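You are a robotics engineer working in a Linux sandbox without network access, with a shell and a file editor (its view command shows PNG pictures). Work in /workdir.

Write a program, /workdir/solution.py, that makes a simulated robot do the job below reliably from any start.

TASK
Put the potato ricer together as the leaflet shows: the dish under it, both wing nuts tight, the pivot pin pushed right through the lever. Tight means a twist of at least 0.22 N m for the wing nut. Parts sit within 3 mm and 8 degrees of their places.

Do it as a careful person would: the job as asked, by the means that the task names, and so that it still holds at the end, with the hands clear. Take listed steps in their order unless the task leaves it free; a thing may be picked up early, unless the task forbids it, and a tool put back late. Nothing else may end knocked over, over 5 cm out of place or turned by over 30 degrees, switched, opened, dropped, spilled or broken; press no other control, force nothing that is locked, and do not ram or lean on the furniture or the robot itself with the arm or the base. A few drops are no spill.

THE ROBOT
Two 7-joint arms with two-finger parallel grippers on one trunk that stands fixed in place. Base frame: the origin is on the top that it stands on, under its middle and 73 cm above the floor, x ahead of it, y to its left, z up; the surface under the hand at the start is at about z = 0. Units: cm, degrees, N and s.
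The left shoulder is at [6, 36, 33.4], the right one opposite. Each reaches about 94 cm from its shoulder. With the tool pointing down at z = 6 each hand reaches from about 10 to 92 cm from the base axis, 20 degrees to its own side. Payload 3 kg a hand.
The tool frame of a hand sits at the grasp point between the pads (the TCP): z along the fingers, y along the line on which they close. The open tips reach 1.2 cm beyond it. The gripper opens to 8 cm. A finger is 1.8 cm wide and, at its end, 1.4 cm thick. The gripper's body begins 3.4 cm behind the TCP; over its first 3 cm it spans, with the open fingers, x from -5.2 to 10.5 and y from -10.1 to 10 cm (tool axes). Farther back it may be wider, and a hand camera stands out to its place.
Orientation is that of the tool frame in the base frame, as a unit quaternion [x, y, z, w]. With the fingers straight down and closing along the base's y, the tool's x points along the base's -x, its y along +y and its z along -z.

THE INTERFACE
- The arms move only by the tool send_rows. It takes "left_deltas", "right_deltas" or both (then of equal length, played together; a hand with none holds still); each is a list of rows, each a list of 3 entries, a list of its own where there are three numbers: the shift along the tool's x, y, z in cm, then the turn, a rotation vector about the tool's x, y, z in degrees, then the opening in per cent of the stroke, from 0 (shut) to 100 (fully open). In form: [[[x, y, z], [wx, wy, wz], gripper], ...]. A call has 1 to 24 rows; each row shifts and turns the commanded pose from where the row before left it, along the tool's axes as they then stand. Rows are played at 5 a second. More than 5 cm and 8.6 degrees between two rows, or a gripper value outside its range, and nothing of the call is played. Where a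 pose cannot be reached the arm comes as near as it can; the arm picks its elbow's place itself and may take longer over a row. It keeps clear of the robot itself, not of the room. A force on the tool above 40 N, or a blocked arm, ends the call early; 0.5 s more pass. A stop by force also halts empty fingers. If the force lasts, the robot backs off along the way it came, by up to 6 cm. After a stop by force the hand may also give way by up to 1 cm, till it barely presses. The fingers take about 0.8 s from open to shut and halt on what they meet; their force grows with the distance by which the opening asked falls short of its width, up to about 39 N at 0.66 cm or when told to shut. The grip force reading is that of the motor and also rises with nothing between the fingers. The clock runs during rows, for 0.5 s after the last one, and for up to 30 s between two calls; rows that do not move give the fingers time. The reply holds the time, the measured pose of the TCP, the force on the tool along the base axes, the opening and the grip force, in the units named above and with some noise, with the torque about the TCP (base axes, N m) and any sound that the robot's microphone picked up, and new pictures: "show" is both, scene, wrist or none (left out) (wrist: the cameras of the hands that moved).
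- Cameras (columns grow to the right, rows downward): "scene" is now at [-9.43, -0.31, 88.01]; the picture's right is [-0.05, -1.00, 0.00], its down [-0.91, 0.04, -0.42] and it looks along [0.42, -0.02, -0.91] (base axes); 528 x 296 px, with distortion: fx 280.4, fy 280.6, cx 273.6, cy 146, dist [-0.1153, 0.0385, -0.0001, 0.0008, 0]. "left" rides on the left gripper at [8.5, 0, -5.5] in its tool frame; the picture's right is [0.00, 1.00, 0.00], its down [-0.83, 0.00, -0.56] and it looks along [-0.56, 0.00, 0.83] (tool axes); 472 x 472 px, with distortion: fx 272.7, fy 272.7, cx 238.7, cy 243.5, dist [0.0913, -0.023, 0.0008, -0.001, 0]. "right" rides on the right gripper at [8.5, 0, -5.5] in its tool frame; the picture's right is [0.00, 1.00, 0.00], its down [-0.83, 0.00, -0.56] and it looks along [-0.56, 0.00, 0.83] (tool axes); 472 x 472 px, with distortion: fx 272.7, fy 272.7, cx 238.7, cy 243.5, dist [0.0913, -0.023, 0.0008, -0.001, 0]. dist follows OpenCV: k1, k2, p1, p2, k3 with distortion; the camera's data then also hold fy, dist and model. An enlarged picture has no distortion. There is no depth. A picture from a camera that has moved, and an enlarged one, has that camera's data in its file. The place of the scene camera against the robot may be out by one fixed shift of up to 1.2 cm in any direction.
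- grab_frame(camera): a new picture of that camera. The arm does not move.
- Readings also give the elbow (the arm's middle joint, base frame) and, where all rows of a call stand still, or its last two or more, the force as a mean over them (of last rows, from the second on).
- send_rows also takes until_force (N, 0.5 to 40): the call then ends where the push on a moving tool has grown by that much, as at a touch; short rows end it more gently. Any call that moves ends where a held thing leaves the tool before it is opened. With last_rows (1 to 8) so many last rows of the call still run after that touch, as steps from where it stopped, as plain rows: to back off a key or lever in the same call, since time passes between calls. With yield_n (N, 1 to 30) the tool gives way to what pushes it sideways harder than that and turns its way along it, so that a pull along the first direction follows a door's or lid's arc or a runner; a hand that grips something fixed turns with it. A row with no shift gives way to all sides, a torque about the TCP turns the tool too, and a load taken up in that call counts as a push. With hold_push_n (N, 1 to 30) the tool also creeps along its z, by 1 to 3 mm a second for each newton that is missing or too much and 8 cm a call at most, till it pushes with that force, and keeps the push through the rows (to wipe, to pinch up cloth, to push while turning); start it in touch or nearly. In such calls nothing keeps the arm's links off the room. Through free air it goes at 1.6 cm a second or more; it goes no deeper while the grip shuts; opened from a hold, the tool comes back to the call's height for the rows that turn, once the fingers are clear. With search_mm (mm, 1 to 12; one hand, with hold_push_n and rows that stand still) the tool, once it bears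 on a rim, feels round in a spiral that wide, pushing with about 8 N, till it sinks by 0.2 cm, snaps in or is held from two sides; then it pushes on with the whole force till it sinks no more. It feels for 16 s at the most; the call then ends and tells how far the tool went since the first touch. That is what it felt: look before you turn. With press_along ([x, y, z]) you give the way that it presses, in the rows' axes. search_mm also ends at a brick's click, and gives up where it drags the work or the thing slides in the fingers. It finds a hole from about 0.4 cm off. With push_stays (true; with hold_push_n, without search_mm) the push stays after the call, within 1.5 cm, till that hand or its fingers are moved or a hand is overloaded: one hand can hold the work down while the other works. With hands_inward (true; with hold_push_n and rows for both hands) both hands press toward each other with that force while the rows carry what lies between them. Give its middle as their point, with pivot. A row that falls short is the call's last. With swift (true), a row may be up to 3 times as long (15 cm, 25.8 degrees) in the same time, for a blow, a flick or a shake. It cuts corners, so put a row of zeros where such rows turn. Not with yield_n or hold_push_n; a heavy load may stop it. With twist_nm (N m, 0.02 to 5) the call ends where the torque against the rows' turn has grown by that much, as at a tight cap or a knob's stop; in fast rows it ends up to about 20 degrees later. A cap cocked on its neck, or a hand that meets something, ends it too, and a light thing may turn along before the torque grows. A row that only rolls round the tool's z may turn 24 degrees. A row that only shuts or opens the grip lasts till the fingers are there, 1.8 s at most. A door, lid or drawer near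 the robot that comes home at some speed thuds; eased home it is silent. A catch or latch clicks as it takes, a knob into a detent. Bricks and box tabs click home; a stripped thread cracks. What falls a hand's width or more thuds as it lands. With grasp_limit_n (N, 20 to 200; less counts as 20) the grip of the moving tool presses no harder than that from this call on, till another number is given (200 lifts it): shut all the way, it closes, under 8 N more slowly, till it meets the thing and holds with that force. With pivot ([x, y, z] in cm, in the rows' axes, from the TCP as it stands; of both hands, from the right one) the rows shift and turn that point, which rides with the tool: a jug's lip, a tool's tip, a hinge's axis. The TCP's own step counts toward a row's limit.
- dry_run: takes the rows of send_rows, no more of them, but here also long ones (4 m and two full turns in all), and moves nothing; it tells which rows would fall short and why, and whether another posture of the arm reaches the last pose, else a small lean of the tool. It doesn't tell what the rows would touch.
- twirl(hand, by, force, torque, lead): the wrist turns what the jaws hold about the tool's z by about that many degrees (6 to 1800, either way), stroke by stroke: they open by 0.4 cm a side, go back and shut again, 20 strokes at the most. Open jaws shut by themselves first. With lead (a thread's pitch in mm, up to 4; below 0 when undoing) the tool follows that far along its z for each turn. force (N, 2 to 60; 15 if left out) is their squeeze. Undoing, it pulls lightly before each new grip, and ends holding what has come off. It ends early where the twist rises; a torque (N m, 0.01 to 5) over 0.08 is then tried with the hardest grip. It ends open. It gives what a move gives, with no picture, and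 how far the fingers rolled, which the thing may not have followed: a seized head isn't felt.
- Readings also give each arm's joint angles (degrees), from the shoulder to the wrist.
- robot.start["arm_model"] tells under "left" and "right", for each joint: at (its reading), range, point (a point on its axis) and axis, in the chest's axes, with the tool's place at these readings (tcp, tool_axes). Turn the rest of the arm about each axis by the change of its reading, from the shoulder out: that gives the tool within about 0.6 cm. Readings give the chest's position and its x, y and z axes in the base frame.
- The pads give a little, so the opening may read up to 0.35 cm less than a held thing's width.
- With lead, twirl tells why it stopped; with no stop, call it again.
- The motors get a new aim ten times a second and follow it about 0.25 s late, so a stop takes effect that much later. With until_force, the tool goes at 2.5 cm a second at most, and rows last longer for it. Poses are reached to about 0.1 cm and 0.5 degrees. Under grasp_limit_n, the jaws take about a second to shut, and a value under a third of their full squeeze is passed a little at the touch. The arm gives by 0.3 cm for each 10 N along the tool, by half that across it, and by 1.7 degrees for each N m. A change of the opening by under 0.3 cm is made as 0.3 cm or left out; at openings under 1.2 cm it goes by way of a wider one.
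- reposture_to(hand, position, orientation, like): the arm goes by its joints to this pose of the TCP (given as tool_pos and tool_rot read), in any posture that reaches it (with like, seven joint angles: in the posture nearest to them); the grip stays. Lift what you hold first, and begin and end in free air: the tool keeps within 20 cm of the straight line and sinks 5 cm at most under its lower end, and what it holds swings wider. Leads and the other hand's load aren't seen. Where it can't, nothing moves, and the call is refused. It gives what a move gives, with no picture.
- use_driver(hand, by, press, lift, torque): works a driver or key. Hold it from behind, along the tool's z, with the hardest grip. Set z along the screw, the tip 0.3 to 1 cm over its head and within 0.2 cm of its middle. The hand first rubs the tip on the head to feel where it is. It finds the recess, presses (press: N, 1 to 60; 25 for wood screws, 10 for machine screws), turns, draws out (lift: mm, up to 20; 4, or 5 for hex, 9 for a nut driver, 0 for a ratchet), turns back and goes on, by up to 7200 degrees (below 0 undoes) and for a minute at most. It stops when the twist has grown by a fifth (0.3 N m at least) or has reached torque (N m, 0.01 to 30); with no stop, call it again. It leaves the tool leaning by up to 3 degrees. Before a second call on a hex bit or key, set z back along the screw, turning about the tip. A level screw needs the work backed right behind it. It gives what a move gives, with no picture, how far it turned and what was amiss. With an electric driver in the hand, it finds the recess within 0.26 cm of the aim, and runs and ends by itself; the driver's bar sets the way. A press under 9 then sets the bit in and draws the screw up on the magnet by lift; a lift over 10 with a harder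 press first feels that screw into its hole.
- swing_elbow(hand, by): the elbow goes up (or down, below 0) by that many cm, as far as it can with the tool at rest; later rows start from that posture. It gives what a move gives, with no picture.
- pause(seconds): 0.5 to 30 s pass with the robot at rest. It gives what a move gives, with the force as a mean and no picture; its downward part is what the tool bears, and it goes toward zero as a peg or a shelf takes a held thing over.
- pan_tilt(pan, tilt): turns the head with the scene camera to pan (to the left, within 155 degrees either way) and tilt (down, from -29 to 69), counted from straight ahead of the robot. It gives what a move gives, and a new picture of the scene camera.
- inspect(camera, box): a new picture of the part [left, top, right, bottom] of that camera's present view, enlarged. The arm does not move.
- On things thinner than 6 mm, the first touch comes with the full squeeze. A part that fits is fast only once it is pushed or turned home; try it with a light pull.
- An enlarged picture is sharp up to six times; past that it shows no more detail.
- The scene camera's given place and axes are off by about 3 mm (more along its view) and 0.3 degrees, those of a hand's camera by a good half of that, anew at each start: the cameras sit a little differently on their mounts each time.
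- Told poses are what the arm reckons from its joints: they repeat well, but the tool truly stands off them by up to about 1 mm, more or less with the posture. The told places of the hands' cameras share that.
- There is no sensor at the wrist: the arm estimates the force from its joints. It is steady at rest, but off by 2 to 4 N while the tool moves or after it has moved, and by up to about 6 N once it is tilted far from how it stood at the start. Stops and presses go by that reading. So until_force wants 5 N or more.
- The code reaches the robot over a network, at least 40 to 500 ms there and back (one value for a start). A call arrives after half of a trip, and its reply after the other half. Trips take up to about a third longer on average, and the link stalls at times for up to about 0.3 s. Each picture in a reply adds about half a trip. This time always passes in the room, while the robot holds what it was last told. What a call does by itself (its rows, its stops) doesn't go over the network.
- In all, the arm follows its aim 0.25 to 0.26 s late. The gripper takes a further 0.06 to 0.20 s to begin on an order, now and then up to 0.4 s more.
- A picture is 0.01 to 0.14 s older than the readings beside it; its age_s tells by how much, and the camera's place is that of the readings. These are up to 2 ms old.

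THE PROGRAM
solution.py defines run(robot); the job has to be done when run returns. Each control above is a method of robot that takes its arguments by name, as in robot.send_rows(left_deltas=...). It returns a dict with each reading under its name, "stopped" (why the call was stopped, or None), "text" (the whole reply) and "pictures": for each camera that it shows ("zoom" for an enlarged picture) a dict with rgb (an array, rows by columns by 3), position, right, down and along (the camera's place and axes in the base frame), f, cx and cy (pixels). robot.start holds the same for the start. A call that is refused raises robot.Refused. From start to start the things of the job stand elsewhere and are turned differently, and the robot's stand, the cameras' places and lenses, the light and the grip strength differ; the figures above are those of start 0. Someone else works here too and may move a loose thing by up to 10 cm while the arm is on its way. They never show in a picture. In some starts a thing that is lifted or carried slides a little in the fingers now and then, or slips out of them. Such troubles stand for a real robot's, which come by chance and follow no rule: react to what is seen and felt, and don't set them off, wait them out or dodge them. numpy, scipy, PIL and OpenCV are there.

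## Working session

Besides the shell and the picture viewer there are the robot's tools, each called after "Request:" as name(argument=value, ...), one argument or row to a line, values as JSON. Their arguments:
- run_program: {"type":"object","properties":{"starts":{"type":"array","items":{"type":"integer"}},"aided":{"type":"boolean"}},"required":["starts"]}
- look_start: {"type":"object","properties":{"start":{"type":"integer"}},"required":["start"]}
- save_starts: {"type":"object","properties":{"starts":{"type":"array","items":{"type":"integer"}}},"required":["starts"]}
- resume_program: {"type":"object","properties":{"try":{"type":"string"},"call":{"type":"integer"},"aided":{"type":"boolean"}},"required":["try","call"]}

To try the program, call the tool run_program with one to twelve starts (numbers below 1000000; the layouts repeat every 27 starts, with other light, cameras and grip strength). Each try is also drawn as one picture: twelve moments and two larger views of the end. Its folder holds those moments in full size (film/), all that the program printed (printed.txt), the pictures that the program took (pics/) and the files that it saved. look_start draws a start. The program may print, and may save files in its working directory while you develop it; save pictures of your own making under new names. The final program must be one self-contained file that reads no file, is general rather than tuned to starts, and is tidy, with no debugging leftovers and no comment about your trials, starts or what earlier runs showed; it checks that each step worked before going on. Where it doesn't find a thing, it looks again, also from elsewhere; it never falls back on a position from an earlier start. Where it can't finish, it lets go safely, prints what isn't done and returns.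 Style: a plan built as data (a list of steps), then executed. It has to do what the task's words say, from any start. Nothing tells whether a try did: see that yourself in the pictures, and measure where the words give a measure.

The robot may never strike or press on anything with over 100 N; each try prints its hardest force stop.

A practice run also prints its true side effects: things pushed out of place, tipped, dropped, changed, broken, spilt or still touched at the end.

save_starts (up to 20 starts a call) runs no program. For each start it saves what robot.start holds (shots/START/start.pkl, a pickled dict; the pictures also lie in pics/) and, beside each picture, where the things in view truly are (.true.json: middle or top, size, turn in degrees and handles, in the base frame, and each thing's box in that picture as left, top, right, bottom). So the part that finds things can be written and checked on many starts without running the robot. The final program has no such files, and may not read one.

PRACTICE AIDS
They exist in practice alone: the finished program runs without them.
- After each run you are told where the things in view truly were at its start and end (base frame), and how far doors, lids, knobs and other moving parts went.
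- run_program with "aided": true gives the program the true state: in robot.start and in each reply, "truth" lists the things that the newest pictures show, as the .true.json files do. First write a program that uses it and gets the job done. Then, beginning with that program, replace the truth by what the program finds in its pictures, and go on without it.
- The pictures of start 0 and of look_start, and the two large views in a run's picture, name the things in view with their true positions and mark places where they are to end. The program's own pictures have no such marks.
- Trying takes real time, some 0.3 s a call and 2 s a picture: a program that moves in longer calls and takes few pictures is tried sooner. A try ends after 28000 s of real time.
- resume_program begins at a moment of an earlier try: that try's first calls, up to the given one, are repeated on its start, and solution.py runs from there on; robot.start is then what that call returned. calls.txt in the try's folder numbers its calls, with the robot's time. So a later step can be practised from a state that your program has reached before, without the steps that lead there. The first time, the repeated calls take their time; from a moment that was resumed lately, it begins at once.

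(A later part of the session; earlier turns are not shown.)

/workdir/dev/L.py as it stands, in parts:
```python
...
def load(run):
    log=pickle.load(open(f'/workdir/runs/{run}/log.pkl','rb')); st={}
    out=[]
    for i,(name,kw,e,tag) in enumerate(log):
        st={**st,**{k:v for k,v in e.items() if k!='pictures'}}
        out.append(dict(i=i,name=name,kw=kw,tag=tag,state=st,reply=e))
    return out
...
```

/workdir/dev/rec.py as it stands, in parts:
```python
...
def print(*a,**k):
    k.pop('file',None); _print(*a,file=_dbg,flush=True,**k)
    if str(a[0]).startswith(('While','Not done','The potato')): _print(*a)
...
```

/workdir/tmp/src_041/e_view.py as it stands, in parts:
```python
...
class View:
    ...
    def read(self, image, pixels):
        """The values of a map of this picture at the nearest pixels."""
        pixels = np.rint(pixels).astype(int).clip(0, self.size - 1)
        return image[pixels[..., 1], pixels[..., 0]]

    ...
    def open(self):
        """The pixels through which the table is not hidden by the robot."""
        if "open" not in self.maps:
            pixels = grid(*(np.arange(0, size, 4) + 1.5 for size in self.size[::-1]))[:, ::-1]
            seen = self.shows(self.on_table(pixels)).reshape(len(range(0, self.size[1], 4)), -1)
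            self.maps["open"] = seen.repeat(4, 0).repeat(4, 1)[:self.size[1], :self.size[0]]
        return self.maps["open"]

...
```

```bash
cd /workdir && python3 - <<'E'
exec(open('/workdir/dev/L.py').read())
log=load('038_start51')
for i in range(72,79):
    c=log[i]; s=c['state']; print(i,c['name'],{k:(len(v) if isinstance(v,list) else v) for k,v in c['kw'].items()},s['left_tool_pos'],s['left_wrist_force'],s['left_gripper_width'],s['left_joint angles'])
print(log[76]['reply']['text'][:600]); print(log[76]['kw'])
E
```

```text
72 reposture_to {'hand': 'left', 'position': 3, 'like': 7, 'orientation': 4} [48.34, -5.5, 25.05] [-2.1, -1.0, -1.8] 0.78 [37.1, 11.8, 4.2, 116.8, 18.1, 50.3, 87.3]
73 send_rows {'left_deltas': 6} [48.29, -5.49, 7.59] [-1.9, -1.4, -1.6] 0.78 [36.2, 30.4, 6.5, 118.4, 23.0, 31.1, 79.5]
74 send_rows {'left_deltas': 4} [48.28, -5.46, 3.63] [-0.6, -1.0, -1.1] 0.78 [35.8, 35.7, 7.2, 116.9, 23.9, 27.4, 77.8]
75 send_rows {'left_deltas': 9, 'until_force': 7.0} [48.38, -5.57, 1.64] [-0.7, -1.2, 2.5] 0.78 [35.9, 38.6, 7.3, 115.9, 24.0, 25.2, 77.2]
76 send_rows {'left_deltas': 1} [48.35, -5.51, 1.56] [-1.1, -1.0, 2.6] 1.78 [35.9, 38.6, 7.3, 115.9, 24.0, 25.3, 77.2]
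77 send_rows {'left_deltas': 4} [48.39, -5.52, 5.56] [-1.3, -2.1, -1.0] 2.98 [36.4, 33.2, 6.5, 117.7, 23.3, 28.8, 78.8]
78 send_rows {'left_deltas': 7} [48.27, -5.44, 25.04] [-1.5, -2.0, -1.2] 2.98 [37.1, 11.8, 4.2, 116.9, 17.9, 50.4, 87.3]
time: 116.3
left_tool_pos: [48.35, -5.51, 1.56]
left_tool_rot: [-0.476, 0.87, -0.062, -0.112]
left_wrist_force: [-1.1, -1.0, 2.6]
left_mean force: [-1.78, 0.5, 6.35]
left_moment: [0.12, -0.27, -0.23]
left_gripper_width: 1.78
left_finger_force: 0.0
left_joint angles: [35.9, 38.6, 7.3, 115.9, 24.0, 25.3, 77.2]
left_elbow: [26.49, 19.79, 52.99]
right_tool_pos: [11.6, -43.2, 53.82]
right_tool_rot: [0.226, 0.964, 0.047, -0.134]
right_wrist_force: [-0.6, 0.0, -0.5]
right_mean force: [-0.66, -0.07, -0.54]
right_moment: [-0.06, 0.03, 0.16]
right_gripper_width: 2.98
right_finger_force: 0.1
right_joint 
{'left_deltas': [[[0.0, 0.0, 0.0], [0.0, 0.0, 0.0], 37.5]]}
```

Request:
run_program(
  starts=[58,60,62,92,69,70,75,79,80],
  aided=true,
)

```text
start 58: the program ran to its end; ended at 1092 s after 578 calls; force stops 0; side effects: none; picture: runs/041_start58/film.png
truly, at the start (base frame, cm): ricer stand middle [27.4, 33.1, 9.2], turned -86.0 degrees; mash dish middle [26.4, 52.0, 2.2], turned -96.0 degrees; spacer tube middle [27.1, 67.9, 2.8], turned -72.0 degrees; ricer cradle middle [41.1, 55.5, 0.5], turned -98.0 degrees; ricing sieve middle [41.0, 39.7, 1.0], turned -66.0 degrees; ricer barrel middle [43.0, 27.6, 3.0], turned -96.0 degrees; ricer plunger middle [39.1, 14.0, 5.5], turned -64.0 degrees; ricer bridge middle [19.6, 11.9, 2.4], turned -82.0 degrees; ricer lever middle [17.9, -3.7, 0.9], turned -87.0 degrees; pivot pin middle [31.1, 12.4, 1.0], turned -125.0 degrees; wing nut middle [32.9, 69.7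, 1.0], turned -105.0 degrees; wing nut middle [32.7, -1.5, 1.0], turned -42.0 degrees; ricer leaflet middle [58.6, 34.5, 13.3], turned -90.0 degrees; green lid knob middle [23.5, -17.5, 1.7], turned 180.0 degrees; short vented board middle [45.5, -30.5, 3.2], turned -90.0 degrees; short vented board middle [41.5, -30.5, 3.2], turned -90.0 degrees
truly, at the end (base frame, cm): ricer stand middle [26.4, 12.1, 9.2], turned -93.0 degrees; mash dish middle [26.4, 12.0, 3.7], turned -148.0 degrees; spacer tube middle [26.0, 5.1, 4.3], turned 174.0 degrees; spacer tube middle [26.7, 19.1, 4.3], turned -176.0 degrees; ricer cradle middle [26.4, 12.1, 7.5], turned 87.0 degrees; ricing sieve middle [26.4, 12.1, 8.4], turned -117.0 degrees; ricer barrel middle [26.4, 12.0, 10.7], turned -21.0 degrees; ricer plunger middle [26.4, 12.1, 13.2], turned -36.0 degrees; ricer bridge middle [26.6, 12.1, 18.2], turned -93.0 degrees; ricer lever middle [22.3, 12.4, 19.5], turned -93.0 degrees; pivot pin middle [31.3, 10.8, 19.4], turned -93.0 degrees; wing nut middle [26.0, 5.1, 17.8], turned 45.0 degrees; wing nut middle [26.7, 19.1, 17.8], turned -126.0 degrees
While trying to set the stand within reach: the bridge slipped out of the right hand.
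The potato ricer is put together.

start 60: the program ran to its end; ended at 1046 s after 618 calls; force stops 0; side effects: none; picture: runs/041_start60/film.png
truly, at the start (base frame, cm): ricer stand middle [24.8, -23.1, 9.2], turned -85.0 degrees; mash dish middle [14.7, -4.5, 2.2], turned -108.0 degrees; spacer tube middle [10.9, 9.7, 2.8], turned -58.0 degrees; spacer tube middle [21.2, 9.5, 2.8], turned -108.0 degrees; ricer cradle middle [37.6, -0.8, 0.5], turned -67.0 degrees; ricing sieve middle [41.0, -16.5, 1.0], turned -96.0 degrees; ricer barrel middle [37.1, -26.5, 3.0], turned -83.0 degrees; ricer plunger middle [41.8, -41.6, 5.5], turned -91.0 degrees; ricer bridge middle [25.5, -44.2, 2.4], turned -95.0 degrees; ricer lever middle [30.7, -61.0, 0.9], turned -69.0 degrees; pivot pin middle [36.7, -51.3, 1.0], turned -115.0 degrees; wing nut middle [23.3, 17.7, 1.0], turned -64.0 degrees; wing nut middle [48.2, -49.8, 1.0], turned -76.0 degrees; ricer leaflet middle [58.6, -14.1, 13.3], turned -87.0 degrees
truly, at the end (base frame, cm): ricer stand middle [28.8, 0.2, 9.2], turned -107.0 degrees; mash dish middle [28.9, 0.3, 3.7], turned 4.0 degrees; spacer tube middle [26.8, -6.5, 4.3], turned -51.0 degrees; spacer tube middle [30.7, 7.0, 4.3], turned -123.0 degrees; ricer cradle middle [28.7, 0.3, 7.5], turned -107.0 degrees; ricing sieve middle [28.7, 0.3, 8.4], turned -63.0 degrees; ricer barrel middle [28.7, 0.3, 10.7], turned 169.0 degrees; ricer plunger middle [28.8, 0.3, 13.2], turned 28.0 degrees; ricer bridge middle [29.0, 0.2, 18.2], turned -107.0 degrees; ricer lever middle [24.9, 1.5, 19.5], turned -107.0 degrees; pivot pin middle [33.2, -2.3, 19.4], turned -106.0 degrees; wing nut middle [30.8, 6.9, 17.8], turned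 -143.0 degrees; wing nut middle [26.7, -6.5, 17.8], turned 41.0 degrees
While trying to set the stand within reach: the cradle slipped out of the right hand.
While trying to put the plunger in the barrel: the plunger was not seen between the fingers.
While trying to put the bridge on the posts: the fingers met something on the way to the bridge.
While trying to lay the lever in the bridge: the lever slipped out of the right hand.
The potato ricer is put together.

start 62: the program ran to its end; ended at 1223 s after 621 calls; force stops 0; side effects: none; picture: runs/041_start62/film.png
truly, at the start (base frame, cm): ricer stand middle [24.2, 34.1, 9.2], turned -76.0 degrees; mash dish middle [20.7, 52.2, 2.2], turned -91.0 degrees; spacer tube middle [11.1, 62.1, 2.8], turned -59.0 degrees; spacer tube middle [18.5, 65.9, 2.8], turned -84.0 degrees; ricer cradle middle [35.8, 57.3, 0.5], turned -81.0 degrees; ricing sieve middle [40.2, 41.1, 1.0], turned -88.0 degrees; ricer barrel middle [40.4, 28.6, 3.0], turned -113.0 degrees; ricer plunger middle [38.1, 18.2, 5.5], turned -83.0 degrees; ricer bridge middle [18.5, 10.1, 2.4], turned -78.0 degrees; ricer lever middle [41.9, -2.0, 0.9], turned -97.0 degrees; pivot pin middle [48.2, 13.0, 1.0], turned -96.0 degrees; wing nut middle [32.7, 69.9, 1.0], turned -97.0 degrees; wing nut middle [53.9, 9.2, 1.0], turned -89.0 degrees; ricer leaflet middle [57.3, 38.7, 13.3], turned -90.0 degrees; five-ring tube holder middle [-23.2, 96.1, 0.8], turned 90.0 degrees
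truly, at the end (base frame, cm): ricer stand middle [27.6, -1.6, 9.2], turned -84.0 degrees; mash dish middle [27.6, -1.7, 3.7], turned -135.0 degrees; spacer tube middle [26.8, 5.3, 4.3], turned -143.0 degrees; spacer tube middle [28.3, -8.6, 4.3], turned -106.0 degrees; ricer cradle middle [27.6, -1.6, 7.5], turned 96.0 degrees; ricing sieve middle [27.7, -1.6, 8.4], turned -154.0 degrees; ricer barrel middle [27.8, -1.5, 10.7], turned -158.0 degrees; ricer plunger middle [27.7, -1.6, 13.2], turned -108.0 degrees; ricer bridge middle [27.9, -1.6, 18.2], turned -84.0 degrees; ricer lever middle [23.6, -2.0, 19.5], turned -83.0 degrees; pivot pin middle [32.7, -2.2, 19.4], turned -83.0 degrees; wing nut middle [28.4, -8.6, 17.8], turned 59.0 degrees; wing nut middle [26.8, 5.3, 17.8], turned -116.0 degrees
While trying to lay the lever in the bridge: the lever slipped out of the right hand.
The potato ricer is put together.

start 92: the program ran to its end; ended at 1162 s after 595 calls; force stops 0; side effects: none; picture: runs/041_start92/film.png
truly, at the start (base frame, cm): ricer stand middle [30.4, 32.9, 9.2], turned -88.0 degrees; spacer tube middle [28.7, 67.9, 2.8], turned -102.0 degrees; ricer cradle middle [39.3, 54.5, 0.5], turned -73.0 degrees; ricing sieve middle [43.0, 38.0, 1.0], turned -100.0 degrees; ricer barrel middle [42.6, 26.3, 3.0], turned -98.0 degrees; ricer plunger middle [40.5, 13.9, 5.5], turned -103.0 degrees; ricer bridge middle [14.6, 15.2, 2.4], turned -93.0 degrees; ricer lever middle [25.3, -3.3, 0.9], turned -121.0 degrees; pivot pin middle [30.3, 15.9, 1.0], turned -84.0 degrees; wing nut middle [48.0, 3.3, 1.0], turned -50.0 degrees; ricer leaflet middle [59.2, 30.7, 13.3], turned -89.0 degrees
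truly, at the end (base frame, cm): ricer stand middle [26.9, 0.2, 9.2], turned -94.0 degrees; mash dish middle [27.0, 0.2, 3.7], turned -55.0 degrees; spacer tube middle [27.4, 7.2, 4.3], turned 162.0 degrees; spacer tube middle [26.4, -6.8, 4.3], turned -177.0 degrees; ricer cradle middle [26.9, 0.2, 7.5], turned -94.0 degrees; ricing sieve middle [27.0, 0.3, 8.4], turned -175.0 degrees; ricer barrel middle [27.0, 0.3, 10.7], turned -174.0 degrees; ricer plunger middle [26.9, 0.3, 13.2], turned -117.0 degrees; ricer bridge middle [27.1, 0.2, 18.2], turned -94.0 degrees; ricer lever middle [22.8, 0.4, 19.5], turned -94.0 degrees; pivot pin middle [31.7, -1.3, 19.4], turned -94.0 degrees; wing nut middle [26.3, -6.8, 17.8], turned 49.0 degrees; wing nut middle [27.4, 7.2, 17.8], turned 56.0 degrees
While trying to put the pivot pin in: found no way to bring the pin to its place.
The potato ricer is put together.

start 69: the program ran to its end; ended at 1118 s after 610 calls; force stops 0; side effects: none; picture: runs/041_start69/film.png
truly, at the start (base frame, cm): ricer stand middle [25.2, 33.7, 9.2], turned -73.0 degrees; mash dish middle [21.1, 52.3, 2.2], turned -96.0 degrees; spacer tube middle [19.6, 64.0, 2.8], turned -92.0 degrees; spacer tube middle [13.1, 63.0, 2.8], turned -51.0 degrees; ricer cradle middle [38.5, 57.7, 0.5], turned -88.0 degrees; ricing sieve middle [42.3, 41.3, 1.0], turned -94.0 degrees; ricer barrel middle [40.9, 25.1, 3.0], turned -84.0 degrees; ricer plunger middle [37.0, 14.1, 5.5], turned -82.0 degrees; ricer bridge middle [22.2, 10.7, 2.4], turned -80.0 degrees; ricer lever middle [28.3, -6.7, 0.9], turned -110.0 degrees; pivot pin middle [44.1, 13.7, 1.0], turned -111.0 degrees; wing nut middle [26.6, 74.0, 1.0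], turned -112.0 degrees; wing nut middle [36.6, 4.4, 1.0], turned -54.0 degrees; ricer leaflet middle [59.3, 26.5, 13.3], turned -86.0 degrees
truly, at the end (base frame, cm): ricer stand middle [26.2, 1.6, 9.2], turned -94.0 degrees; mash dish middle [26.2, 1.6, 3.7], turned -170.0 degrees; spacer tube middle [26.7, 8.6, 4.3], turned 174.0 degrees; spacer tube middle [25.7, -5.3, 4.3], turned 176.0 degrees; ricer cradle middle [26.2, 1.6, 7.5], turned 86.0 degrees; ricing sieve middle [26.2, 1.7, 8.4], turned 171.0 degrees; ricer barrel middle [26.2, 1.7, 10.7], turned -89.0 degrees; ricer plunger middle [26.2, 1.7, 13.2], turned -96.0 degrees; ricer bridge middle [26.4, 1.7, 18.2], turned -94.0 degrees; ricer lever middle [22.1, 1.9, 19.5], turned -93.0 degrees; pivot pin middle [31.1, 0.2, 19.4], turned -94.0 degrees; wing nut middle [25.7, -5.4, 17.8], turned 53.0 degrees; wing nut middle [26.7, 8.6, 17.8], turned -125.0 degrees
While trying to put the barrel in the sieve: the barrel slipped out of the left hand.
While trying to put the barrel in the sieve: the barrel slipped out of the left hand.
The potato ricer is put together.

start 70: the program ran to its end; ended at 1018 s after 526 calls; force stops 0; side effects: none; picture: runs/041_start70/film.png
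truly, at the start (base frame, cm): ricer stand middle [27.8, -23.9, 9.2], turned -71.0 degrees; mash dish middle [14.1, -4.3, 2.2], turned -116.0 degrees; spacer tube middle [19.8, 12.7, 2.8], turned -119.0 degrees; spacer tube middle [19.8, 6.5, 2.8], turned -64.0 degrees; ricer cradle middle [38.3, 7.2, 0.5], turned -94.0 degrees; ricing sieve middle [42.4, -10.2, 1.0], turned -83.0 degrees; ricer barrel middle [42.4, -27.5, 3.0], turned -91.0 degrees; ricer plunger middle [43.4, -36.9, 5.5], turned -83.0 degrees; ricer bridge middle [28.6, -45.1, 2.4], turned -90.0 degrees; ricer lever middle [26.5, -59.3, 0.9], turned -85.0 degrees; pivot pin middle [39.0, -44.5, 1.0], turned -78.0 degrees; wing nut middle [27.4, 2.4, 1.0], turned -53.0 degrees; wing nut middle [42.3, -51.4, 1.0], turned -53.0 degrees; ricer leaflet middle [58.4, -28.0, 13.3], turned -91.0 degrees
truly, at the end (base frame, cm): ricer stand middle [28.0, -11.6, 9.2], turned -87.0 degrees; mash dish middle [28.0, -11.6, 3.7], turned -27.0 degrees; spacer tube middle [28.3, -18.6, 4.3], turned -125.0 degrees; spacer tube middle [27.7, -4.6, 4.3], turned -91.0 degrees; ricer cradle middle [27.9, -11.6, 7.5], turned -87.0 degrees; ricing sieve middle [27.9, -11.6, 8.4], turned -131.0 degrees; ricer barrel middle [27.9, -11.6, 10.7], turned -140.0 degrees; ricer plunger middle [27.9, -11.5, 13.2], turned -52.0 degrees; ricer bridge middle [28.2, -11.6, 18.2], turned -88.0 degrees; ricer lever middle [24.0, -11.7, 19.5], turned -87.0 degrees; pivot pin middle [33.0, -12.5, 19.4], turned -88.0 degrees; wing nut middle [27.6, -4.6, 17.8], turned -123.0 degrees; wing nut middle [28.3, -18.6, 17.8], turned 59.0 degrees
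The potato ricer is put together.

start 75: the program ran to its end; ended at 1065 s after 521 calls; force stops 0; side effects: none; picture: runs/041_start75/film.png
truly, at the start (base frame, cm): ricer stand middle [17.3, -21.6, 9.2], turned -95.0 degrees; mash dish middle [12.8, -1.4, 2.2], turned -94.0 degrees; spacer tube middle [13.8, 7.2, 2.8], turned -118.0 degrees; spacer tube middle [22.7, 0.9, 2.8], turned -67.0 degrees; ricer cradle middle [31.8, 1.2, 0.5], turned -94.0 degrees; ricing sieve middle [35.9, -13.9, 1.0], turned -89.0 degrees; ricer barrel middle [38.2, -27.7, 3.0], turned -118.0 degrees; ricer plunger middle [36.0, -39.6, 5.5], turned -94.0 degrees; ricer bridge middle [22.6, -42.9, 2.4], turned -97.0 degrees; ricer lever middle [27.1, -61.9, 0.9], turned -126.0 degrees; pivot pin middle [34.6, -50.5, 1.0], turned -97.0 degrees; wing nut middle [17.1, 13.7, 1.0], turned -116.0 degrees; wing nut middle [45.5, -49.8, 1.0], turned -97.0 degrees; ricer leaflet middle [55.2, -20.5, 13.3], turned -92.0 degrees; short vented board middle [36.5, -85.5, 3.2], turned -90.0 degrees; short vented board middle [40.5, -85.5, 3.2], turned -90.0 degrees
truly, at the end (base frame, cm): ricer stand middle [22.5, 1.6, 9.2], turned -101.0 degrees; mash dish middle [22.8, 1.7, 3.7], turned -176.0 degrees; spacer tube middle [21.2, -5.2, 4.3], turned -122.0 degrees; spacer tube middle [23.9, 8.5, 4.3], turned -65.0 degrees; ricer cradle middle [22.5, 1.6, 7.5], turned -101.0 degrees; ricing sieve middle [22.6, 1.6, 8.4], turned -51.0 degrees; ricer barrel middle [22.6, 1.7, 10.7], turned 142.0 degrees; ricer plunger middle [22.6, 1.7, 13.2], turned 68.0 degrees; ricer bridge middle [22.7, 2.0, 19.5], turned -102.0 degrees; ricer lever middle [27.1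, -61.9, 0.9], turned -126.0 degrees; pivot pin middle [34.6, -50.5, 1.0], turned -97.0 degrees; wing nut middle [14.7, 41.3, 0.9], turned -178.0 degrees; wing nut middle [45.5, -49.8, 1.0], turned -97.0 degrees
While trying to tighten the first wing nut: the fingers caught on something beside the wing nut.
While trying to tighten the first wing nut: the fingers caught on something beside the wing nut.
While trying to tighten the first wing nut: the wing nut was not seen on its stud.
While trying to tighten the first wing nut: the fingers caught on something beside the wing nut.
While trying to tighten the first wing nut: the fingers caught on something beside the wing nut.
While trying to tighten the first wing nut: the wing nut was not seen on its stud.
While trying to tighten the first wing nut: the wing nut was not seen on its stud.
While trying to tighten the first wing nut: the fingers lost the wing nut.
Not done: tighten the first wing nut; put on the second wing nut; tighten the second wing nut; lay the lever in the bridge; line up the eye of the lever; put the pivot pin in; press the pivot pin home; take the hands away.

start 79: the program ran to its end; ended at 526 s after 273 calls; force stops 1, the hardest at 40 N; side effects: none; picture: runs/041_start79/film.png
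truly, at the start (base frame, cm): ricer stand middle [24.7, 33.2, 9.2], turned -64.0 degrees; spacer tube middle [32.4, 56.1, 2.8], turned -75.0 degrees; ricer cradle middle [41.1, 60.3, 0.5], turned -87.0 degrees; ricing sieve middle [41.6, 39.2, 1.0], turned -82.0 degrees; ricer barrel middle [40.8, 26.7, 3.0], turned -87.0 degrees; ricer plunger middle [36.2, 14.8, 5.5], turned -103.0 degrees; ricer bridge middle [19.2, 10.8, 2.4], turned -84.0 degrees; ricer lever middle [35.2, -6.5, 0.9], turned -88.0 degrees; pivot pin middle [46.1, 16.0, 1.0], turned -72.0 degrees; wing nut middle [32.3, 66.1, 1.0], turned -113.0 degrees; wing nut middle [49.1, 5.6, 1.0], turned -92.0 degrees; ricer leaflet middle [58.5, 42.0, 13.3], turned -88.0 degrees
truly, at the end (base frame, cm): ricer stand middle [36.5, 8.0, 9.2], turned -64.0 degrees; mash dish middle [36.4, 8.0, 3.7], turned -146.0 degrees; spacer tube middle [39.6, 1.7, 4.3], turned 174.0 degrees; spacer tube middle [33.4, 14.3, 4.3], turned -138.0 degrees; ricer cradle middle [36.4, 8.0, 7.5], turned 116.0 degrees; ricing sieve middle [43.5, 52.7, 1.0], turned -19.0 degrees; ricer barrel middle [40.8, 26.7, 3.0], turned -87.0 degrees; ricer plunger middle [58.0, -2.1, 5.5], turned -143.0 degrees; ricer bridge middle [19.2, 10.8, 2.4], turned -84.0 degrees; ricer lever middle [35.2, -6.5, 0.9], turned -88.0 degrees; pivot pin middle [46.1, 16.0, 1.0], turned -72.0 degrees; wing nut middle [32.3, 66.1, 1.0], turned -113.0 degrees
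While trying to put the sieve in the cradle: the sieve slipped out of the right hand.
While trying to put the sieve in the cradle: the fingers met something on the way to the sieve.
While trying to put the sieve in the cradle: the fingers met something on the way to the sieve.
While trying to put the sieve in the cradle: the fingers met something on the way to the sieve.
While trying to put the sieve in the cradle: the fingers met something on the way to the sieve.
While trying to put the sieve in the cradle: the fingers met something on the way to the sieve.
While trying to put the sieve in the cradle: the fingers met something on the way to the sieve.
While trying to put the sieve in the cradle: the fingers met something on the way to the sieve.
Not done: put the sieve in the cradle; put the barrel in the sieve; put the plunger in the barrel; put the bridge on the posts; put on the first wing nut; tighten the first wing nut; put on the second wing nut; tighten the second wing nut; lay the lever in the bridge; line up the eye of the lever; put the pivot pin in; press the pivot pin home; take the hands away.

start 80: the program ran to its end; ended at 1023 s after 559 calls; force stops 0; side effects: none; picture: runs/041_start80/film.png
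truly, at the start (base frame, cm): ricer stand middle [24.8, -15.3, 9.2], turned -81.0 degrees; mash dish middle [15.1, 3.1, 2.2], turned -75.0 degrees; spacer tube middle [16.4, 16.3, 2.8], turned -64.0 degrees; spacer tube middle [25.3, 14.7, 2.8], turned -103.0 degrees; ricer cradle middle [40.3, 9.9, 0.5], turned -95.0 degrees; ricing sieve middle [37.8, -5.0, 1.0], turned -90.0 degrees; ricer barrel middle [40.6, -23.3, 3.0], turned -112.0 degrees; ricer plunger middle [37.9, -34.3, 5.5], turned -110.0 degrees; ricer bridge middle [23.0, -37.0, 2.4], turned -93.0 degrees; ricer lever middle [32.6, -55.1, 0.9], turned -95.0 degrees; pivot pin middle [35.4, -43.5, 1.0], turned -68.0 degrees; wing nut middle [45.9, -45.5, 1.0], turned -48.0 degrees; ricer leaflet middle [57.9, -7.5, 13.3], turned -92.0 degrees; short vented board middle [41.5, -80.5, 3.2], turned -90.0 degrees; short vented board middle [45.5, -80.5, 3.2], turned -90.0 degrees; short vented board middle [37.5, -80.5, 3.2], turned -90.0 degrees
truly, at the end (base frame, cm): ricer stand middle [26.3, 1.3, 9.2], turned -98.0 degrees; mash dish middle [26.4, 1.3, 3.7], turned -174.0 degrees; spacer tube middle [25.3, -5.6, 4.3], turned 14.0 degrees; spacer tube middle [27.3, 8.2, 4.3], turned -127.0 degrees; ricer cradle middle [26.4, 1.4, 7.5], turned -98.0 degrees; ricing sieve middle [26.4, 1.3, 8.4], turned -47.0 degrees; ricer barrel middle [26.5, 1.4, 10.7], turned -89.0 degrees; ricer plunger middle [26.4, 1.3, 13.2], turned -8.0 degrees; ricer bridge middle [26.6, 1.2, 18.2], turned -98.0 degrees; ricer lever middle [22.4, 1.8, 19.5], turned -98.0 degrees; pivot pin middle [31.1, -0.6, 19.4], turned -98.0 degrees; wing nut middle [27.3, 8.3, 17.8], turned -129.0 degrees; wing nut middle [25.4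, -5.6, 17.8], turned 50.0 degrees
The potato ricer is put together.
```

```bash
cd /workdir; sed -n '/^== 10/,/^While trying to tighten/p' runs/041_start75/dbg.txt | cut -c1-190 | head -70; echo; sed -n '/^== 7/,$p' runs/041_start79/dbg.txt | cut -c1-170 | head -30; grep -n "40 N" runs/041_start79/dbg.txt | cut -c1-200; cat tmp/w7.py
```

```text
== 10 put the bridge on the posts 604.7 #308 cpu 182
plan bridge None inf None
plan bridge right 62.7 25.0
plan bridge None inf None
plan bridge None inf None
plan bridge None inf None
plan bridge None inf None
plan bridge None inf None
plan bridge right 77.6 25.0
   located bridge 0.78 err [ 0.16 -0.04  0.  ] yaw -0.2 tilt 0.0/0 #313 cpu 186
plan bridge None inf None
plan bridge None inf None
plan bridge right 99.1 22.0
   located bridge 0.77 err [ 0.18 -0.06  0.  ] yaw -0.3 tilt 0.0/0 #319 cpu 188
there bridge [-0.03 -0.01 -0.01 -0.08  0.52 -0.05] 0.73 #322 cpu 188
grip bridge 2.59 22.1
hold bridge [-0.02 -0.02 -0.    0.2   0.06  0.69] 0.72
   held bridge 0.72 err [ 0.11 -0.16  0.05] yaw 0.7 tilt 0.8/0 #325 cpu 189
   #327 REFUSED reposture_to it found no way there; nothing moved
   #330 REFUSED reposture_to it found no way there; nothing moved
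   #337 send_rows stopped in row 9 (right hand): the force on the tool changed by as much as was asked; the  
lower bridge 0.06 [-0.08  0.07  0.06] [0.6, -0.2, -2.4] #337 cpu 196
aside bridge [ 32. -20.] 0
plan bridge left 14.5 2.0
   located bridge 0.79 err [ 0.05 -0.    0.  ] yaw -0.1 tilt 0.0/0 #347 cpu 198
there bridge [ 0.   -0.05  0.09  0.88  0.14  0.03] 0.72 #350 cpu 198
grip bridge 2.38 21.9
hold bridge [ 0.04 -0.    0.1  -0.32 -0.8   0.  ] 0.72
   held bridge 0.72 err [ 0.02 -0.05  0.04] yaw 0.1 tilt 1.0/0 #353 cpu 199
hold bridge [ 0.   -0.    0.    0.   -0.02 -0.03] 0.74
   held bridge 0.74 err [-0.06 -0.03  0.24] yaw -0.4 tilt 0.1/1 #356 cpu 199
guide posts [-0.06 -0.34  0.08 -0.    0.01 -0.6 ] 0.58
   stand stand 0.58 err [-0.08  0.1   0.  ] yaw -0.2 tilt 0.0/0 #357 cpu 200
   #359 send_rows stopped in row 5 (left hand): the force on the tool changed by as much as was asked; the c 
lower bridge 2.84 [0.03 0.02 2.84] [-1.0, -0.8, -2.9] #359 cpu 200
   #360 send_rows  the left tool went since the first touch: [-0.17, 0.04, -0.32]
felt bridge -0.43 [-0.14  0.09 -0.43] [-3.9, -3.3, 4.7] #360 cpu 200
hold bridge [ 0.24  0.03 -0.12 -0.19 -7.64  0.96] 0.48
   held bridge 0.48 err [ 0.24 -0.02  0.87] yaw 0.6 tilt 8.3/8 #361 cpu 200
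   #362 send_rows stopped in row 7 (left hand): the held thing left the tool; the commanded pose is now the  
seat bridge [-0.16  0.31  0.28  6.34 -1.14 -0.13] 0.39
perched bridge [-0.23 -0.22  1.07 -0.11  0.01 -0.06] 0.41
seat bridge [-0.16  0.28  0.13  7.79 -0.76 -0.19] 0.41
perched bridge [-0.26 -0.28  1.11  0.36 -0.01 -0.58] 0.45
   seated bridge 0.41 err [ 0.32 -0.48  0.1 ] yaw 4.8 tilt 0.0/10 #367 cpu 202
== 11 put on the first wing nut 743.9 #367 cpu 202
plan nut right 36.5 8.0
   located nut 0.63 err [-0.05  0.02  0.  ] yaw -0.0 tilt 0.0/0 #373 cpu 203
there nut [-0.01 -0.02  0.01  0.17  0.92 -0.07] 0.61 #376 cpu 204
grip nut 1.8 22.0
hold nut [-0.   -0.   -0.01 -0.08 -1.67 -0.14] 0.68
   held nut 0.68 err [-0.11  0.04  0.04] yaw -0.2 tilt 1.8/0 #379 cpu 208
hold nut [ 0.01 -0.    0.01 -0.02 -0.76  0.12] 0.64
   held nut 0.64 err [-0.06  0.06  0.16] yaw -0.1 tilt 0.8/2 #384 cpu 212
guide post [-0.04 -0.    0.    0.01 -0.    0.  ] 0.33
   stand stand 0.33 err [0.03 0.13 0.  ] yaw -0.2 tilt 0.0/0 #385 cpu 212
   #387 send_rows stopped in row 5 (right hand): the force on the tool changed by as much as was asked; the  
lower nut 0.8 [-0.06  0.03  0.8 ] [0.9, -0.2, 1.3] #387 cpu 212
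   #388 send_rows stopped in row 2 (right hand): it sank and bears again, or is held from two sides; the com the right tool went since the first touch: [-0.03, -0.07, -0.63]
felt nut 0.11 [-0.07 -0.05  0.11] [0.5, 0.0, 3.3] #388 cpu 212
hold nut [ 0.05 -0.    0.06 -0.02 -1.44 -0.  ] 0.63
   held nut 0.63 err [-0.06  0.04  0.13] yaw 0.4 tilt 1.4/0 #389 cpu 216
seat nut [-0.1   0.06  0.05  0.58 -0.25 -0.34] 0.65
   seated nut 0.65 err [ 0.03  0.11 -0.05] yaw 0.8 tilt 0.0/0 #392 cpu 216
== 12 tighten the first wing nut 793.2 #392 cpu 216
nut [-0.15  0.12 -0.06  0.02 -0.11 -0.38] 17.49 0.65
   nut nut 0.65 err [-0.14  0.02 -0.11] yaw 0.4 tilt 0.0/0 #398 cpu 224
grip nut 2.09 21.9
stroke 0 False [28.31  8.74 18.6 ] [0.23, 0.17, -0.02] [4.0, -0.6, 2.8] 1.73
   #404 send_rows stopped in row 6 (right hand): the torque grew by the amount asked; the commanded pose is  

== 7 put the sieve in the cradle 337.2 #181 cpu 109
plan sieve left 18.8 0.0
not located sieve 0.04
identify sieve 0.24@38,35/0
   located sieve 0.58 err [-0.26 -0.32  0.  ]  tilt 0.0/0 #196 cpu 115
plan sieve right 18.1 0.0
   located sieve 0.73 err [ 0.   -0.02  0.  ]  tilt 0.0/0 #201 cpu 120
there sieve [-0.01 -0.06  0.09  0.42 -0.11  0.01] 0.72 #204 cpu 120
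grip sieve 0.31 39.6
   #206 send_rows stopped in row 9 (right hand): the held thing left the tool; the commanded pose is now the heard: thud
While trying to put the sieve in the cradle: the sieve slipped out of the right hand.
identify sieve 0.32@43,52/0
   located sieve 0.84 err [-0.1  -0.06  0.  ]  tilt 0.0/180 #220 cpu 123
plan sieve left 12.4 0.0
   located sieve 0.64 err [-0.02  0.04  0.  ]  tilt 0.0/180 #223 cpu 126
   #225 send_rows stopped in row 11 (left hand): the force on the tool changed by as much as was asked; the  
While trying to put the sieve in the cradle: the fingers met something on the way to the sieve.
plan sieve left 15.2 0.0
   located sieve 0.65 err [-0.02 -0.07  0.  ]  tilt 0.0/180 #230 cpu 130
   #232 send_rows stopped in row 11 (left hand): the force on the tool changed by as much as was asked; the  
While trying to put the sieve in the cradle: the fingers met something on the way to the sieve.
plan sieve left 18.5 0.0
   located sieve 0.74 err [-0.02 -0.06  0.  ]  tilt 0.0/180 #237 cpu 134
   #239 send_rows stopped in row 12 (left hand): the force on the tool changed by as much as was asked; the  
While trying to put the sieve in the cradle: the fingers met something on the way to the sieve.
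plan sieve left 24.3 0.0
   located sieve 0.77 err [-0.11 -0.06  0.  ]  tilt 0.0/180 #247 cpu 138
   #249 send_rows stopped in row 11 (left hand): the force on the tool changed by as much as was asked; the  
While trying to put the sieve in the cradle: the fingers met something on the way to the sieve.
plan sieve left 22.4 0.0
137:   #256 send_rows stopped in row 11 (left hand): the force on the tool passed its limit at 40 N (the reading 
exec(open('/workdir/dev/L.py').read())
ims=[]
for a in sys.argv[2:]:
    run,i,*names=a.split(':'); i=int(i); log=load(run); v=replay_view(log,i,mounts_of(run))
    ims.append(draw(v,[t for t in true_things(log,i) if t.name in names]))
sheet('a.png',ims,int(sys.argv[1]))
```

```bash
cd /workdir && python3 tmp/w7.py 3 041_start75:357 041_start75:361 041_start75:365 041_start75:367 041_start75:385 041_start75:392 && python3 - <<'E'
exec(open('/workdir/dev/L.py').read())
log=load('041_start75')
for i in range(355,368):
    c=log[i]; s=c['state']; print(i,c['name'],{k:(len(v) if isinstance(v,list) else v) for k,v in c['kw'].items()},s['left_tool_pos'],s['left_wrist_force'],s['left_moment'],s['left_gripper_width'],[(t['name'][-6:],t['centre'],t['tilt'],t['yaw']) for t in c['reply'].get('truth') or [] if t['name'] in('ricer bridge','ricer plunger','ricer stand')])
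E
```

```text
355 send_rows {'left_deltas': 2} [23.16, 3.5, 23.79] [-0.5, 0.0, -2.1] [-0.02, 0.06, 0.08] 2.38 [(' stand', [25.4, 2.4, 9.2], 0, -116.0), ('lunger', [25.6, 2.3, 13.2], 0, 50.0), ('bridge', [26.0, 2.2, 24.4], 1, -115.0)]
356 inspect {'camera': 'left', 'box': 4} [23.16, 3.5, 23.79] [-0.5, 0.0, -2.1] [-0.02, 0.06, 0.08] 2.38 [(' stand', [25.4, 2.4, 9.2], 0, -116.0), ('lunger', [25.6, 2.3, 13.2], 0, 50.0), ('bridge', [26.0, 2.2, 24.3], 1, -115.0)]
357 inspect {'camera': 'left', 'box': 4} [23.16, 3.5, 23.79] [-0.5, 0.0, -2.1] [-0.02, 0.06, 0.08] 2.38 [(' stand', [25.4, 2.4, 9.2], 0, -116.0), ('lunger', [25.6, 2.3, 13.2], 0, 50.0), ('bridge', [26.0, 2.2, 24.3], 1, -115.0)]
358 send_rows {'left_deltas': 4} [22.92, 3.65, 20.74] [0.0, -1.2, -2.1] [0.08, 0.22, 0.01] 2.38 [(' stand', [25.4, 2.4, 9.2], 0, -116.0), ('lunger', [25.6, 2.3, 13.2], 0, 50.0), ('bridge', [25.7, 2.3, 21.3], 1, -116.0)]
359 send_rows {'left_deltas': 13, 'until_force': 7.0} [22.9, 3.73, 20.39] [-1.0, -0.8, -2.9] [0.14, 0.15, -0.01] 2.38 [(' stand', [25.4, 2.4, 9.2], 0, -116.0), ('lunger', [25.6, 2.3, 13.2], 0, 50.0), ('bridge', [25.6, 2.4, 21.2], 3, -116.0)]
360 send_rows {'left_deltas': 2, 'hold_push_n': 7.0, 'search_mm': 3, 'press_along': 3} [22.73, 3.8, 17.12] [-3.9, -3.3, 4.7] [-0.04, 0.08, -0.33] 2.42 [(' stand', [25.3, 2.4, 9.2], 0, -116.0), ('lunger', [25.3, 2.4, 13.2], 0, 49.0), ('bridge', [25.3, 2.5, 18.3], 8, -116.0)]
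361 inspect {'camera': 'left', 'box': 4} [22.73, 3.8, 17.12] [-3.9, -3.3, 4.7] [-0.04, 0.08, -0.33] 2.42 [(' stand', [25.3, 2.4, 9.2], 0, -116.0), ('lunger', [25.3, 2.4, 13.2], 0, 49.0), ('bridge', [25.3, 2.5, 18.3], 8, -116.0)]
362 send_rows {'left_deltas': 7} [22.78, 3.92, 22.85] [-0.8, -1.2, -0.5] [0.14, 0.13, -0.1] 0.0 [(' stand', [25.3, 2.4, 9.2], 0, -116.0), ('lunger', [25.1, 2.6, 13.2], 2, 49.0), ('bridge', [25.3, 2.8, 19.7], 10, -121.0)]
363 send_rows {'left_deltas': 1} [22.77, 3.91, 22.81] [-1.1, -1.3, -0.1] [0.15, 0.11, -0.1] 4.18 [(' stand', [25.3, 2.4, 9.2], 0, -116.0), ('lunger', [25.1, 2.6, 13.2], 2, 49.0), ('bridge', [25.3, 2.8, 19.7], 10, -121.0)]
364 send_rows {'left_deltas': 4} [22.73, 3.93, 26.89] [-0.7, -1.3, -0.1] [0.19, 0.09, -0.16] 4.18 [(' stand', [25.3, 2.4, 9.2], 0, -116.0), ('lunger', [25.1, 2.6, 13.2], 2, 49.0), ('bridge', [25.3, 2.8, 19.7], 10, -121.0)]
365 inspect {'camera': 'left', 'box': 4} [22.73, 3.93, 26.89] [-0.7, -1.3, -0.1] [0.19, 0.09, -0.16] 4.18 [(' stand', [25.3, 2.4, 9.2], 0, -116.0), ('lunger', [25.1, 2.6, 13.2], 2, 49.0), ('bridge', [25.3, 2.8, 19.7], 10, -121.0)]
366 send_rows {'left_deltas': 2} [22.75, 3.92, 31.85] [-0.5, 0.7, 0.1] [-0.05, 0.13, 0.0] 4.18 [(' stand', [25.3, 2.4, 9.2], 0, -116.0), ('lunger', [25.1, 2.6, 13.2], 2, 49.0), ('bridge', [25.3, 2.8, 19.7], 10, -121.0)]
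367 inspect {'camera': 'left', 'box': 4} [22.75, 3.92, 31.85] [-0.5, 0.7, 0.1] [-0.05, 0.13, 0.0] 4.18 [(' stand', [25.3, 2.4, 9.2], 0, -116.0), ('lunger', [25.1, 2.6, 13.2], 2, 49.0), ('bridge', [25.3, 2.8, 19.7], 10, -121.0)]
```

View /workdir/tmp/a.png

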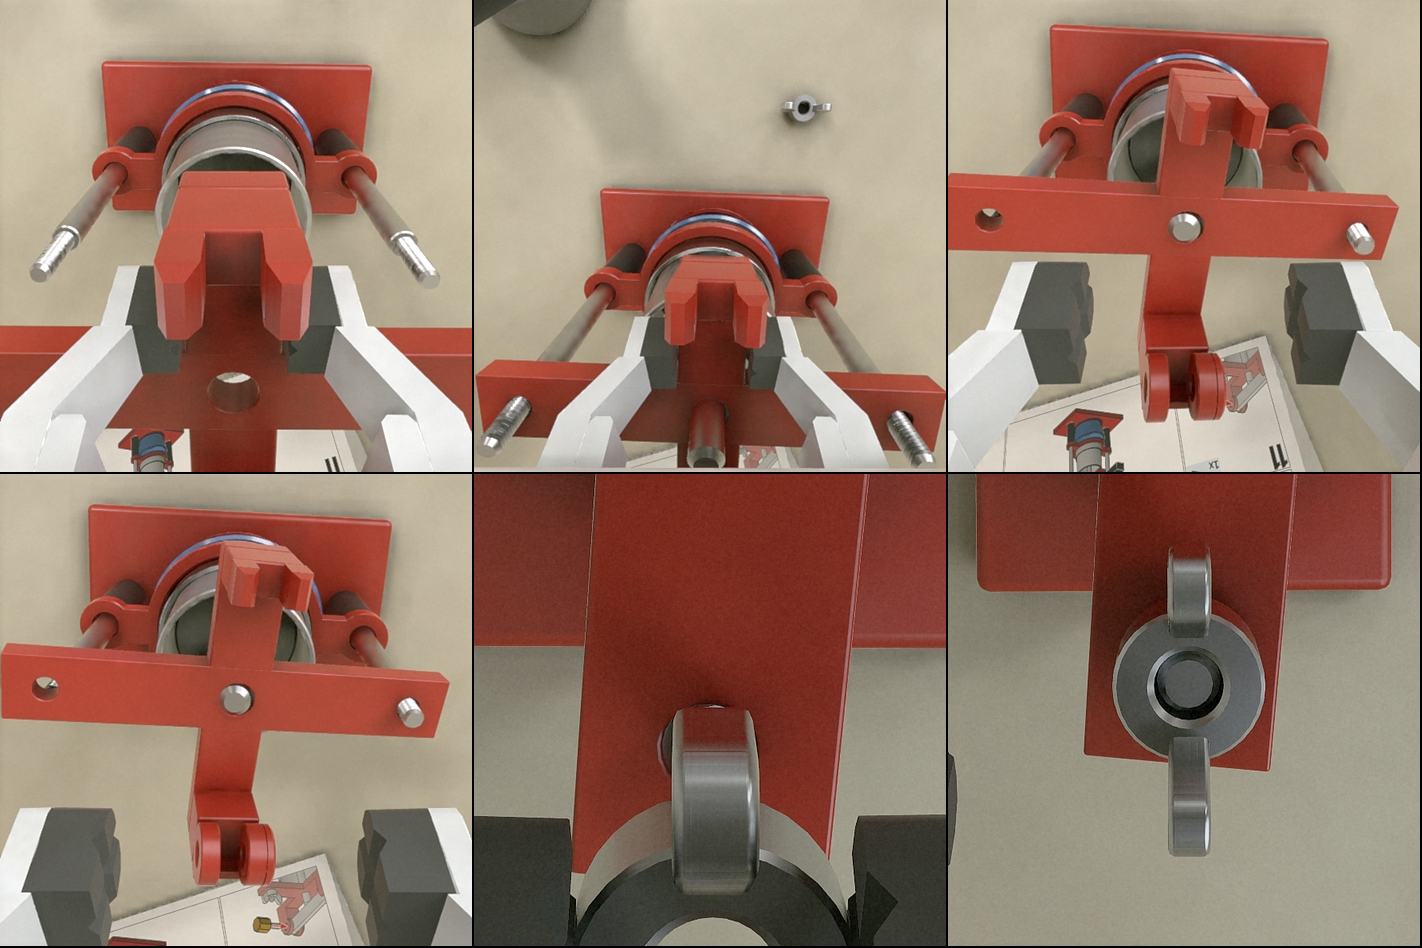

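```bash
cd /workdir && python3 tmp/w7.py 3 041_start79:201 041_start79:220 041_start79:223 && for n in dish spacer cradle sieve barrel plunger bridge nut lever; do echo -n "$n: "; grep -h "seated $n" runs/0{35,38,41}*/dbg.txt | awk '{print $3}' | sort -n | tr '\n' ' ' | cut -c1-130; echo; done; grep -h "^perched" runs/0{35,38,41}*/dbg.txt | cut -c1-90 | head -40
```

```text
dish: 0.58 0.60 0.60 0.60 0.63 0.63 0.64 0.64 0.65 0.65 0.65 0.66 0.66 0.66 0.66 0.66 0.67 0.67 0.67 0.68 0.68 0.68 0.69 0.71 0.73 

spacer: 0.37 0.38 0.38 0.39 0.40 0.44 0.45 0.45 0.46 0.46 0.47 0.49 0.50 0.52 0.52 0.53 0.54 0.54 0.55 0.55 0.56 0.56 0.57 0.58 0.58 0.59 

cradle: 0.74 0.75 0.75 0.75 0.75 0.75 0.76 0.76 0.76 0.77 0.77 0.77 0.78 0.78 0.78 0.78 0.78 0.79 0.80 0.80 0.80 0.80 0.81 

sieve: 0.67 0.67 0.69 0.69 0.70 0.70 0.71 0.71 0.71 0.72 0.73 0.75 0.76 0.76 0.76 0.77 0.77 0.77 0.77 0.77 0.78 0.80 

barrel: 0.75 0.77 0.77 0.78 0.78 0.79 0.79 0.80 0.81 0.81 0.81 0.82 0.83 0.83 0.83 0.84 0.84 0.84 0.84 0.85 0.85 0.86 

plunger: 0.41 0.50 0.55 0.58 0.65 0.68 0.68 0.69 0.70 0.74 0.74 0.75 0.75 0.75 0.75 0.77 0.77 0.78 0.80 0.81 0.82 0.84 

bridge: 0.41 0.64 0.65 0.65 0.66 0.67 0.67 0.68 0.68 0.69 0.69 0.69 0.69 0.70 0.70 0.70 0.71 0.71 0.71 0.71 0.71 0.73 

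nut: 0.63 0.63 0.63 0.64 0.65 0.65 0.65 0.65 0.65 0.66 0.66 0.67 0.68 0.68 0.68 0.68 0.68 0.68 0.69 0.69 0.69 0.69 0.70 0.70 0.70 0.70 

lever: 0.46 0.74 0.74 0.75 0.76 0.76 0.76 0.76 0.77 0.77 0.77 0.78 0.78 0.79 0.79 0.79 0.80 0.82 

perched spacer [-0.12  0.05  0.52  0.16 -0.14 -0.05] 0.37
perched cradle [-0.13  0.1   7.23 -2.75  3.26  0.8 ] 0.49
perched cradle [-0.06  0.09  7.19 -1.85  3.43  1.18] 0.55
perched spacer [-0.04 -0.02  0.67 -0.07 -0.71  0.01] 0.41
perched spacer [-0.17 -0.04  0.78 -0.16 -0.6  -0.04] 0.35
perched spacer [-0.17  0.01  0.61 -0.26 -0.59 -0.18] 0.38
perched spacer [-0.07 -0.02  0.57 -0.14 -0.64 -0.01] 0.37
perched spacer [-0.2  -0.1   0.64 -0.07 -0.35 -0.08] 0.41
perched spacer [-0.06  0.05  0.51 -0.23 -0.06  0.16] 0.41
perched spacer [ 0.55  0.57  8.81 -0.23  4.19 -0.01] 0.13
perched spacer [ 0.26 -0.23  8.28  3.84  1.31 -0.04] 0.02
perched spacer [-0.03  0.02  0.44  0.16  0.2  -0.11] 0.42
perched spacer [-0.06 -0.    0.6  -0.1  -0.53 -0.01] 0.36
perched plunger [-0.26  0.04  5.18  0.2   0.08  0.03] 0.54
perched bridge [-0.23 -0.22  1.07 -0.11  0.01 -0.06] 0.41
perched bridge [-0.26 -0.28  1.11  0.36 -0.01 -0.58] 0.45
perched spacer [-0.09  0.03  0.48 -0.02  0.32  0.02] 0.43
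perched spacer [-0.2   0.01  0.47 -0.09 -0.4   0.01] 0.38
perched spacer [-0.09  0.12  0.5   0.27  0.21 -0.25] 0.39
perched lever [ 0.01  0.09  0.07 -2.56  0.32  0.02] 0.49
```

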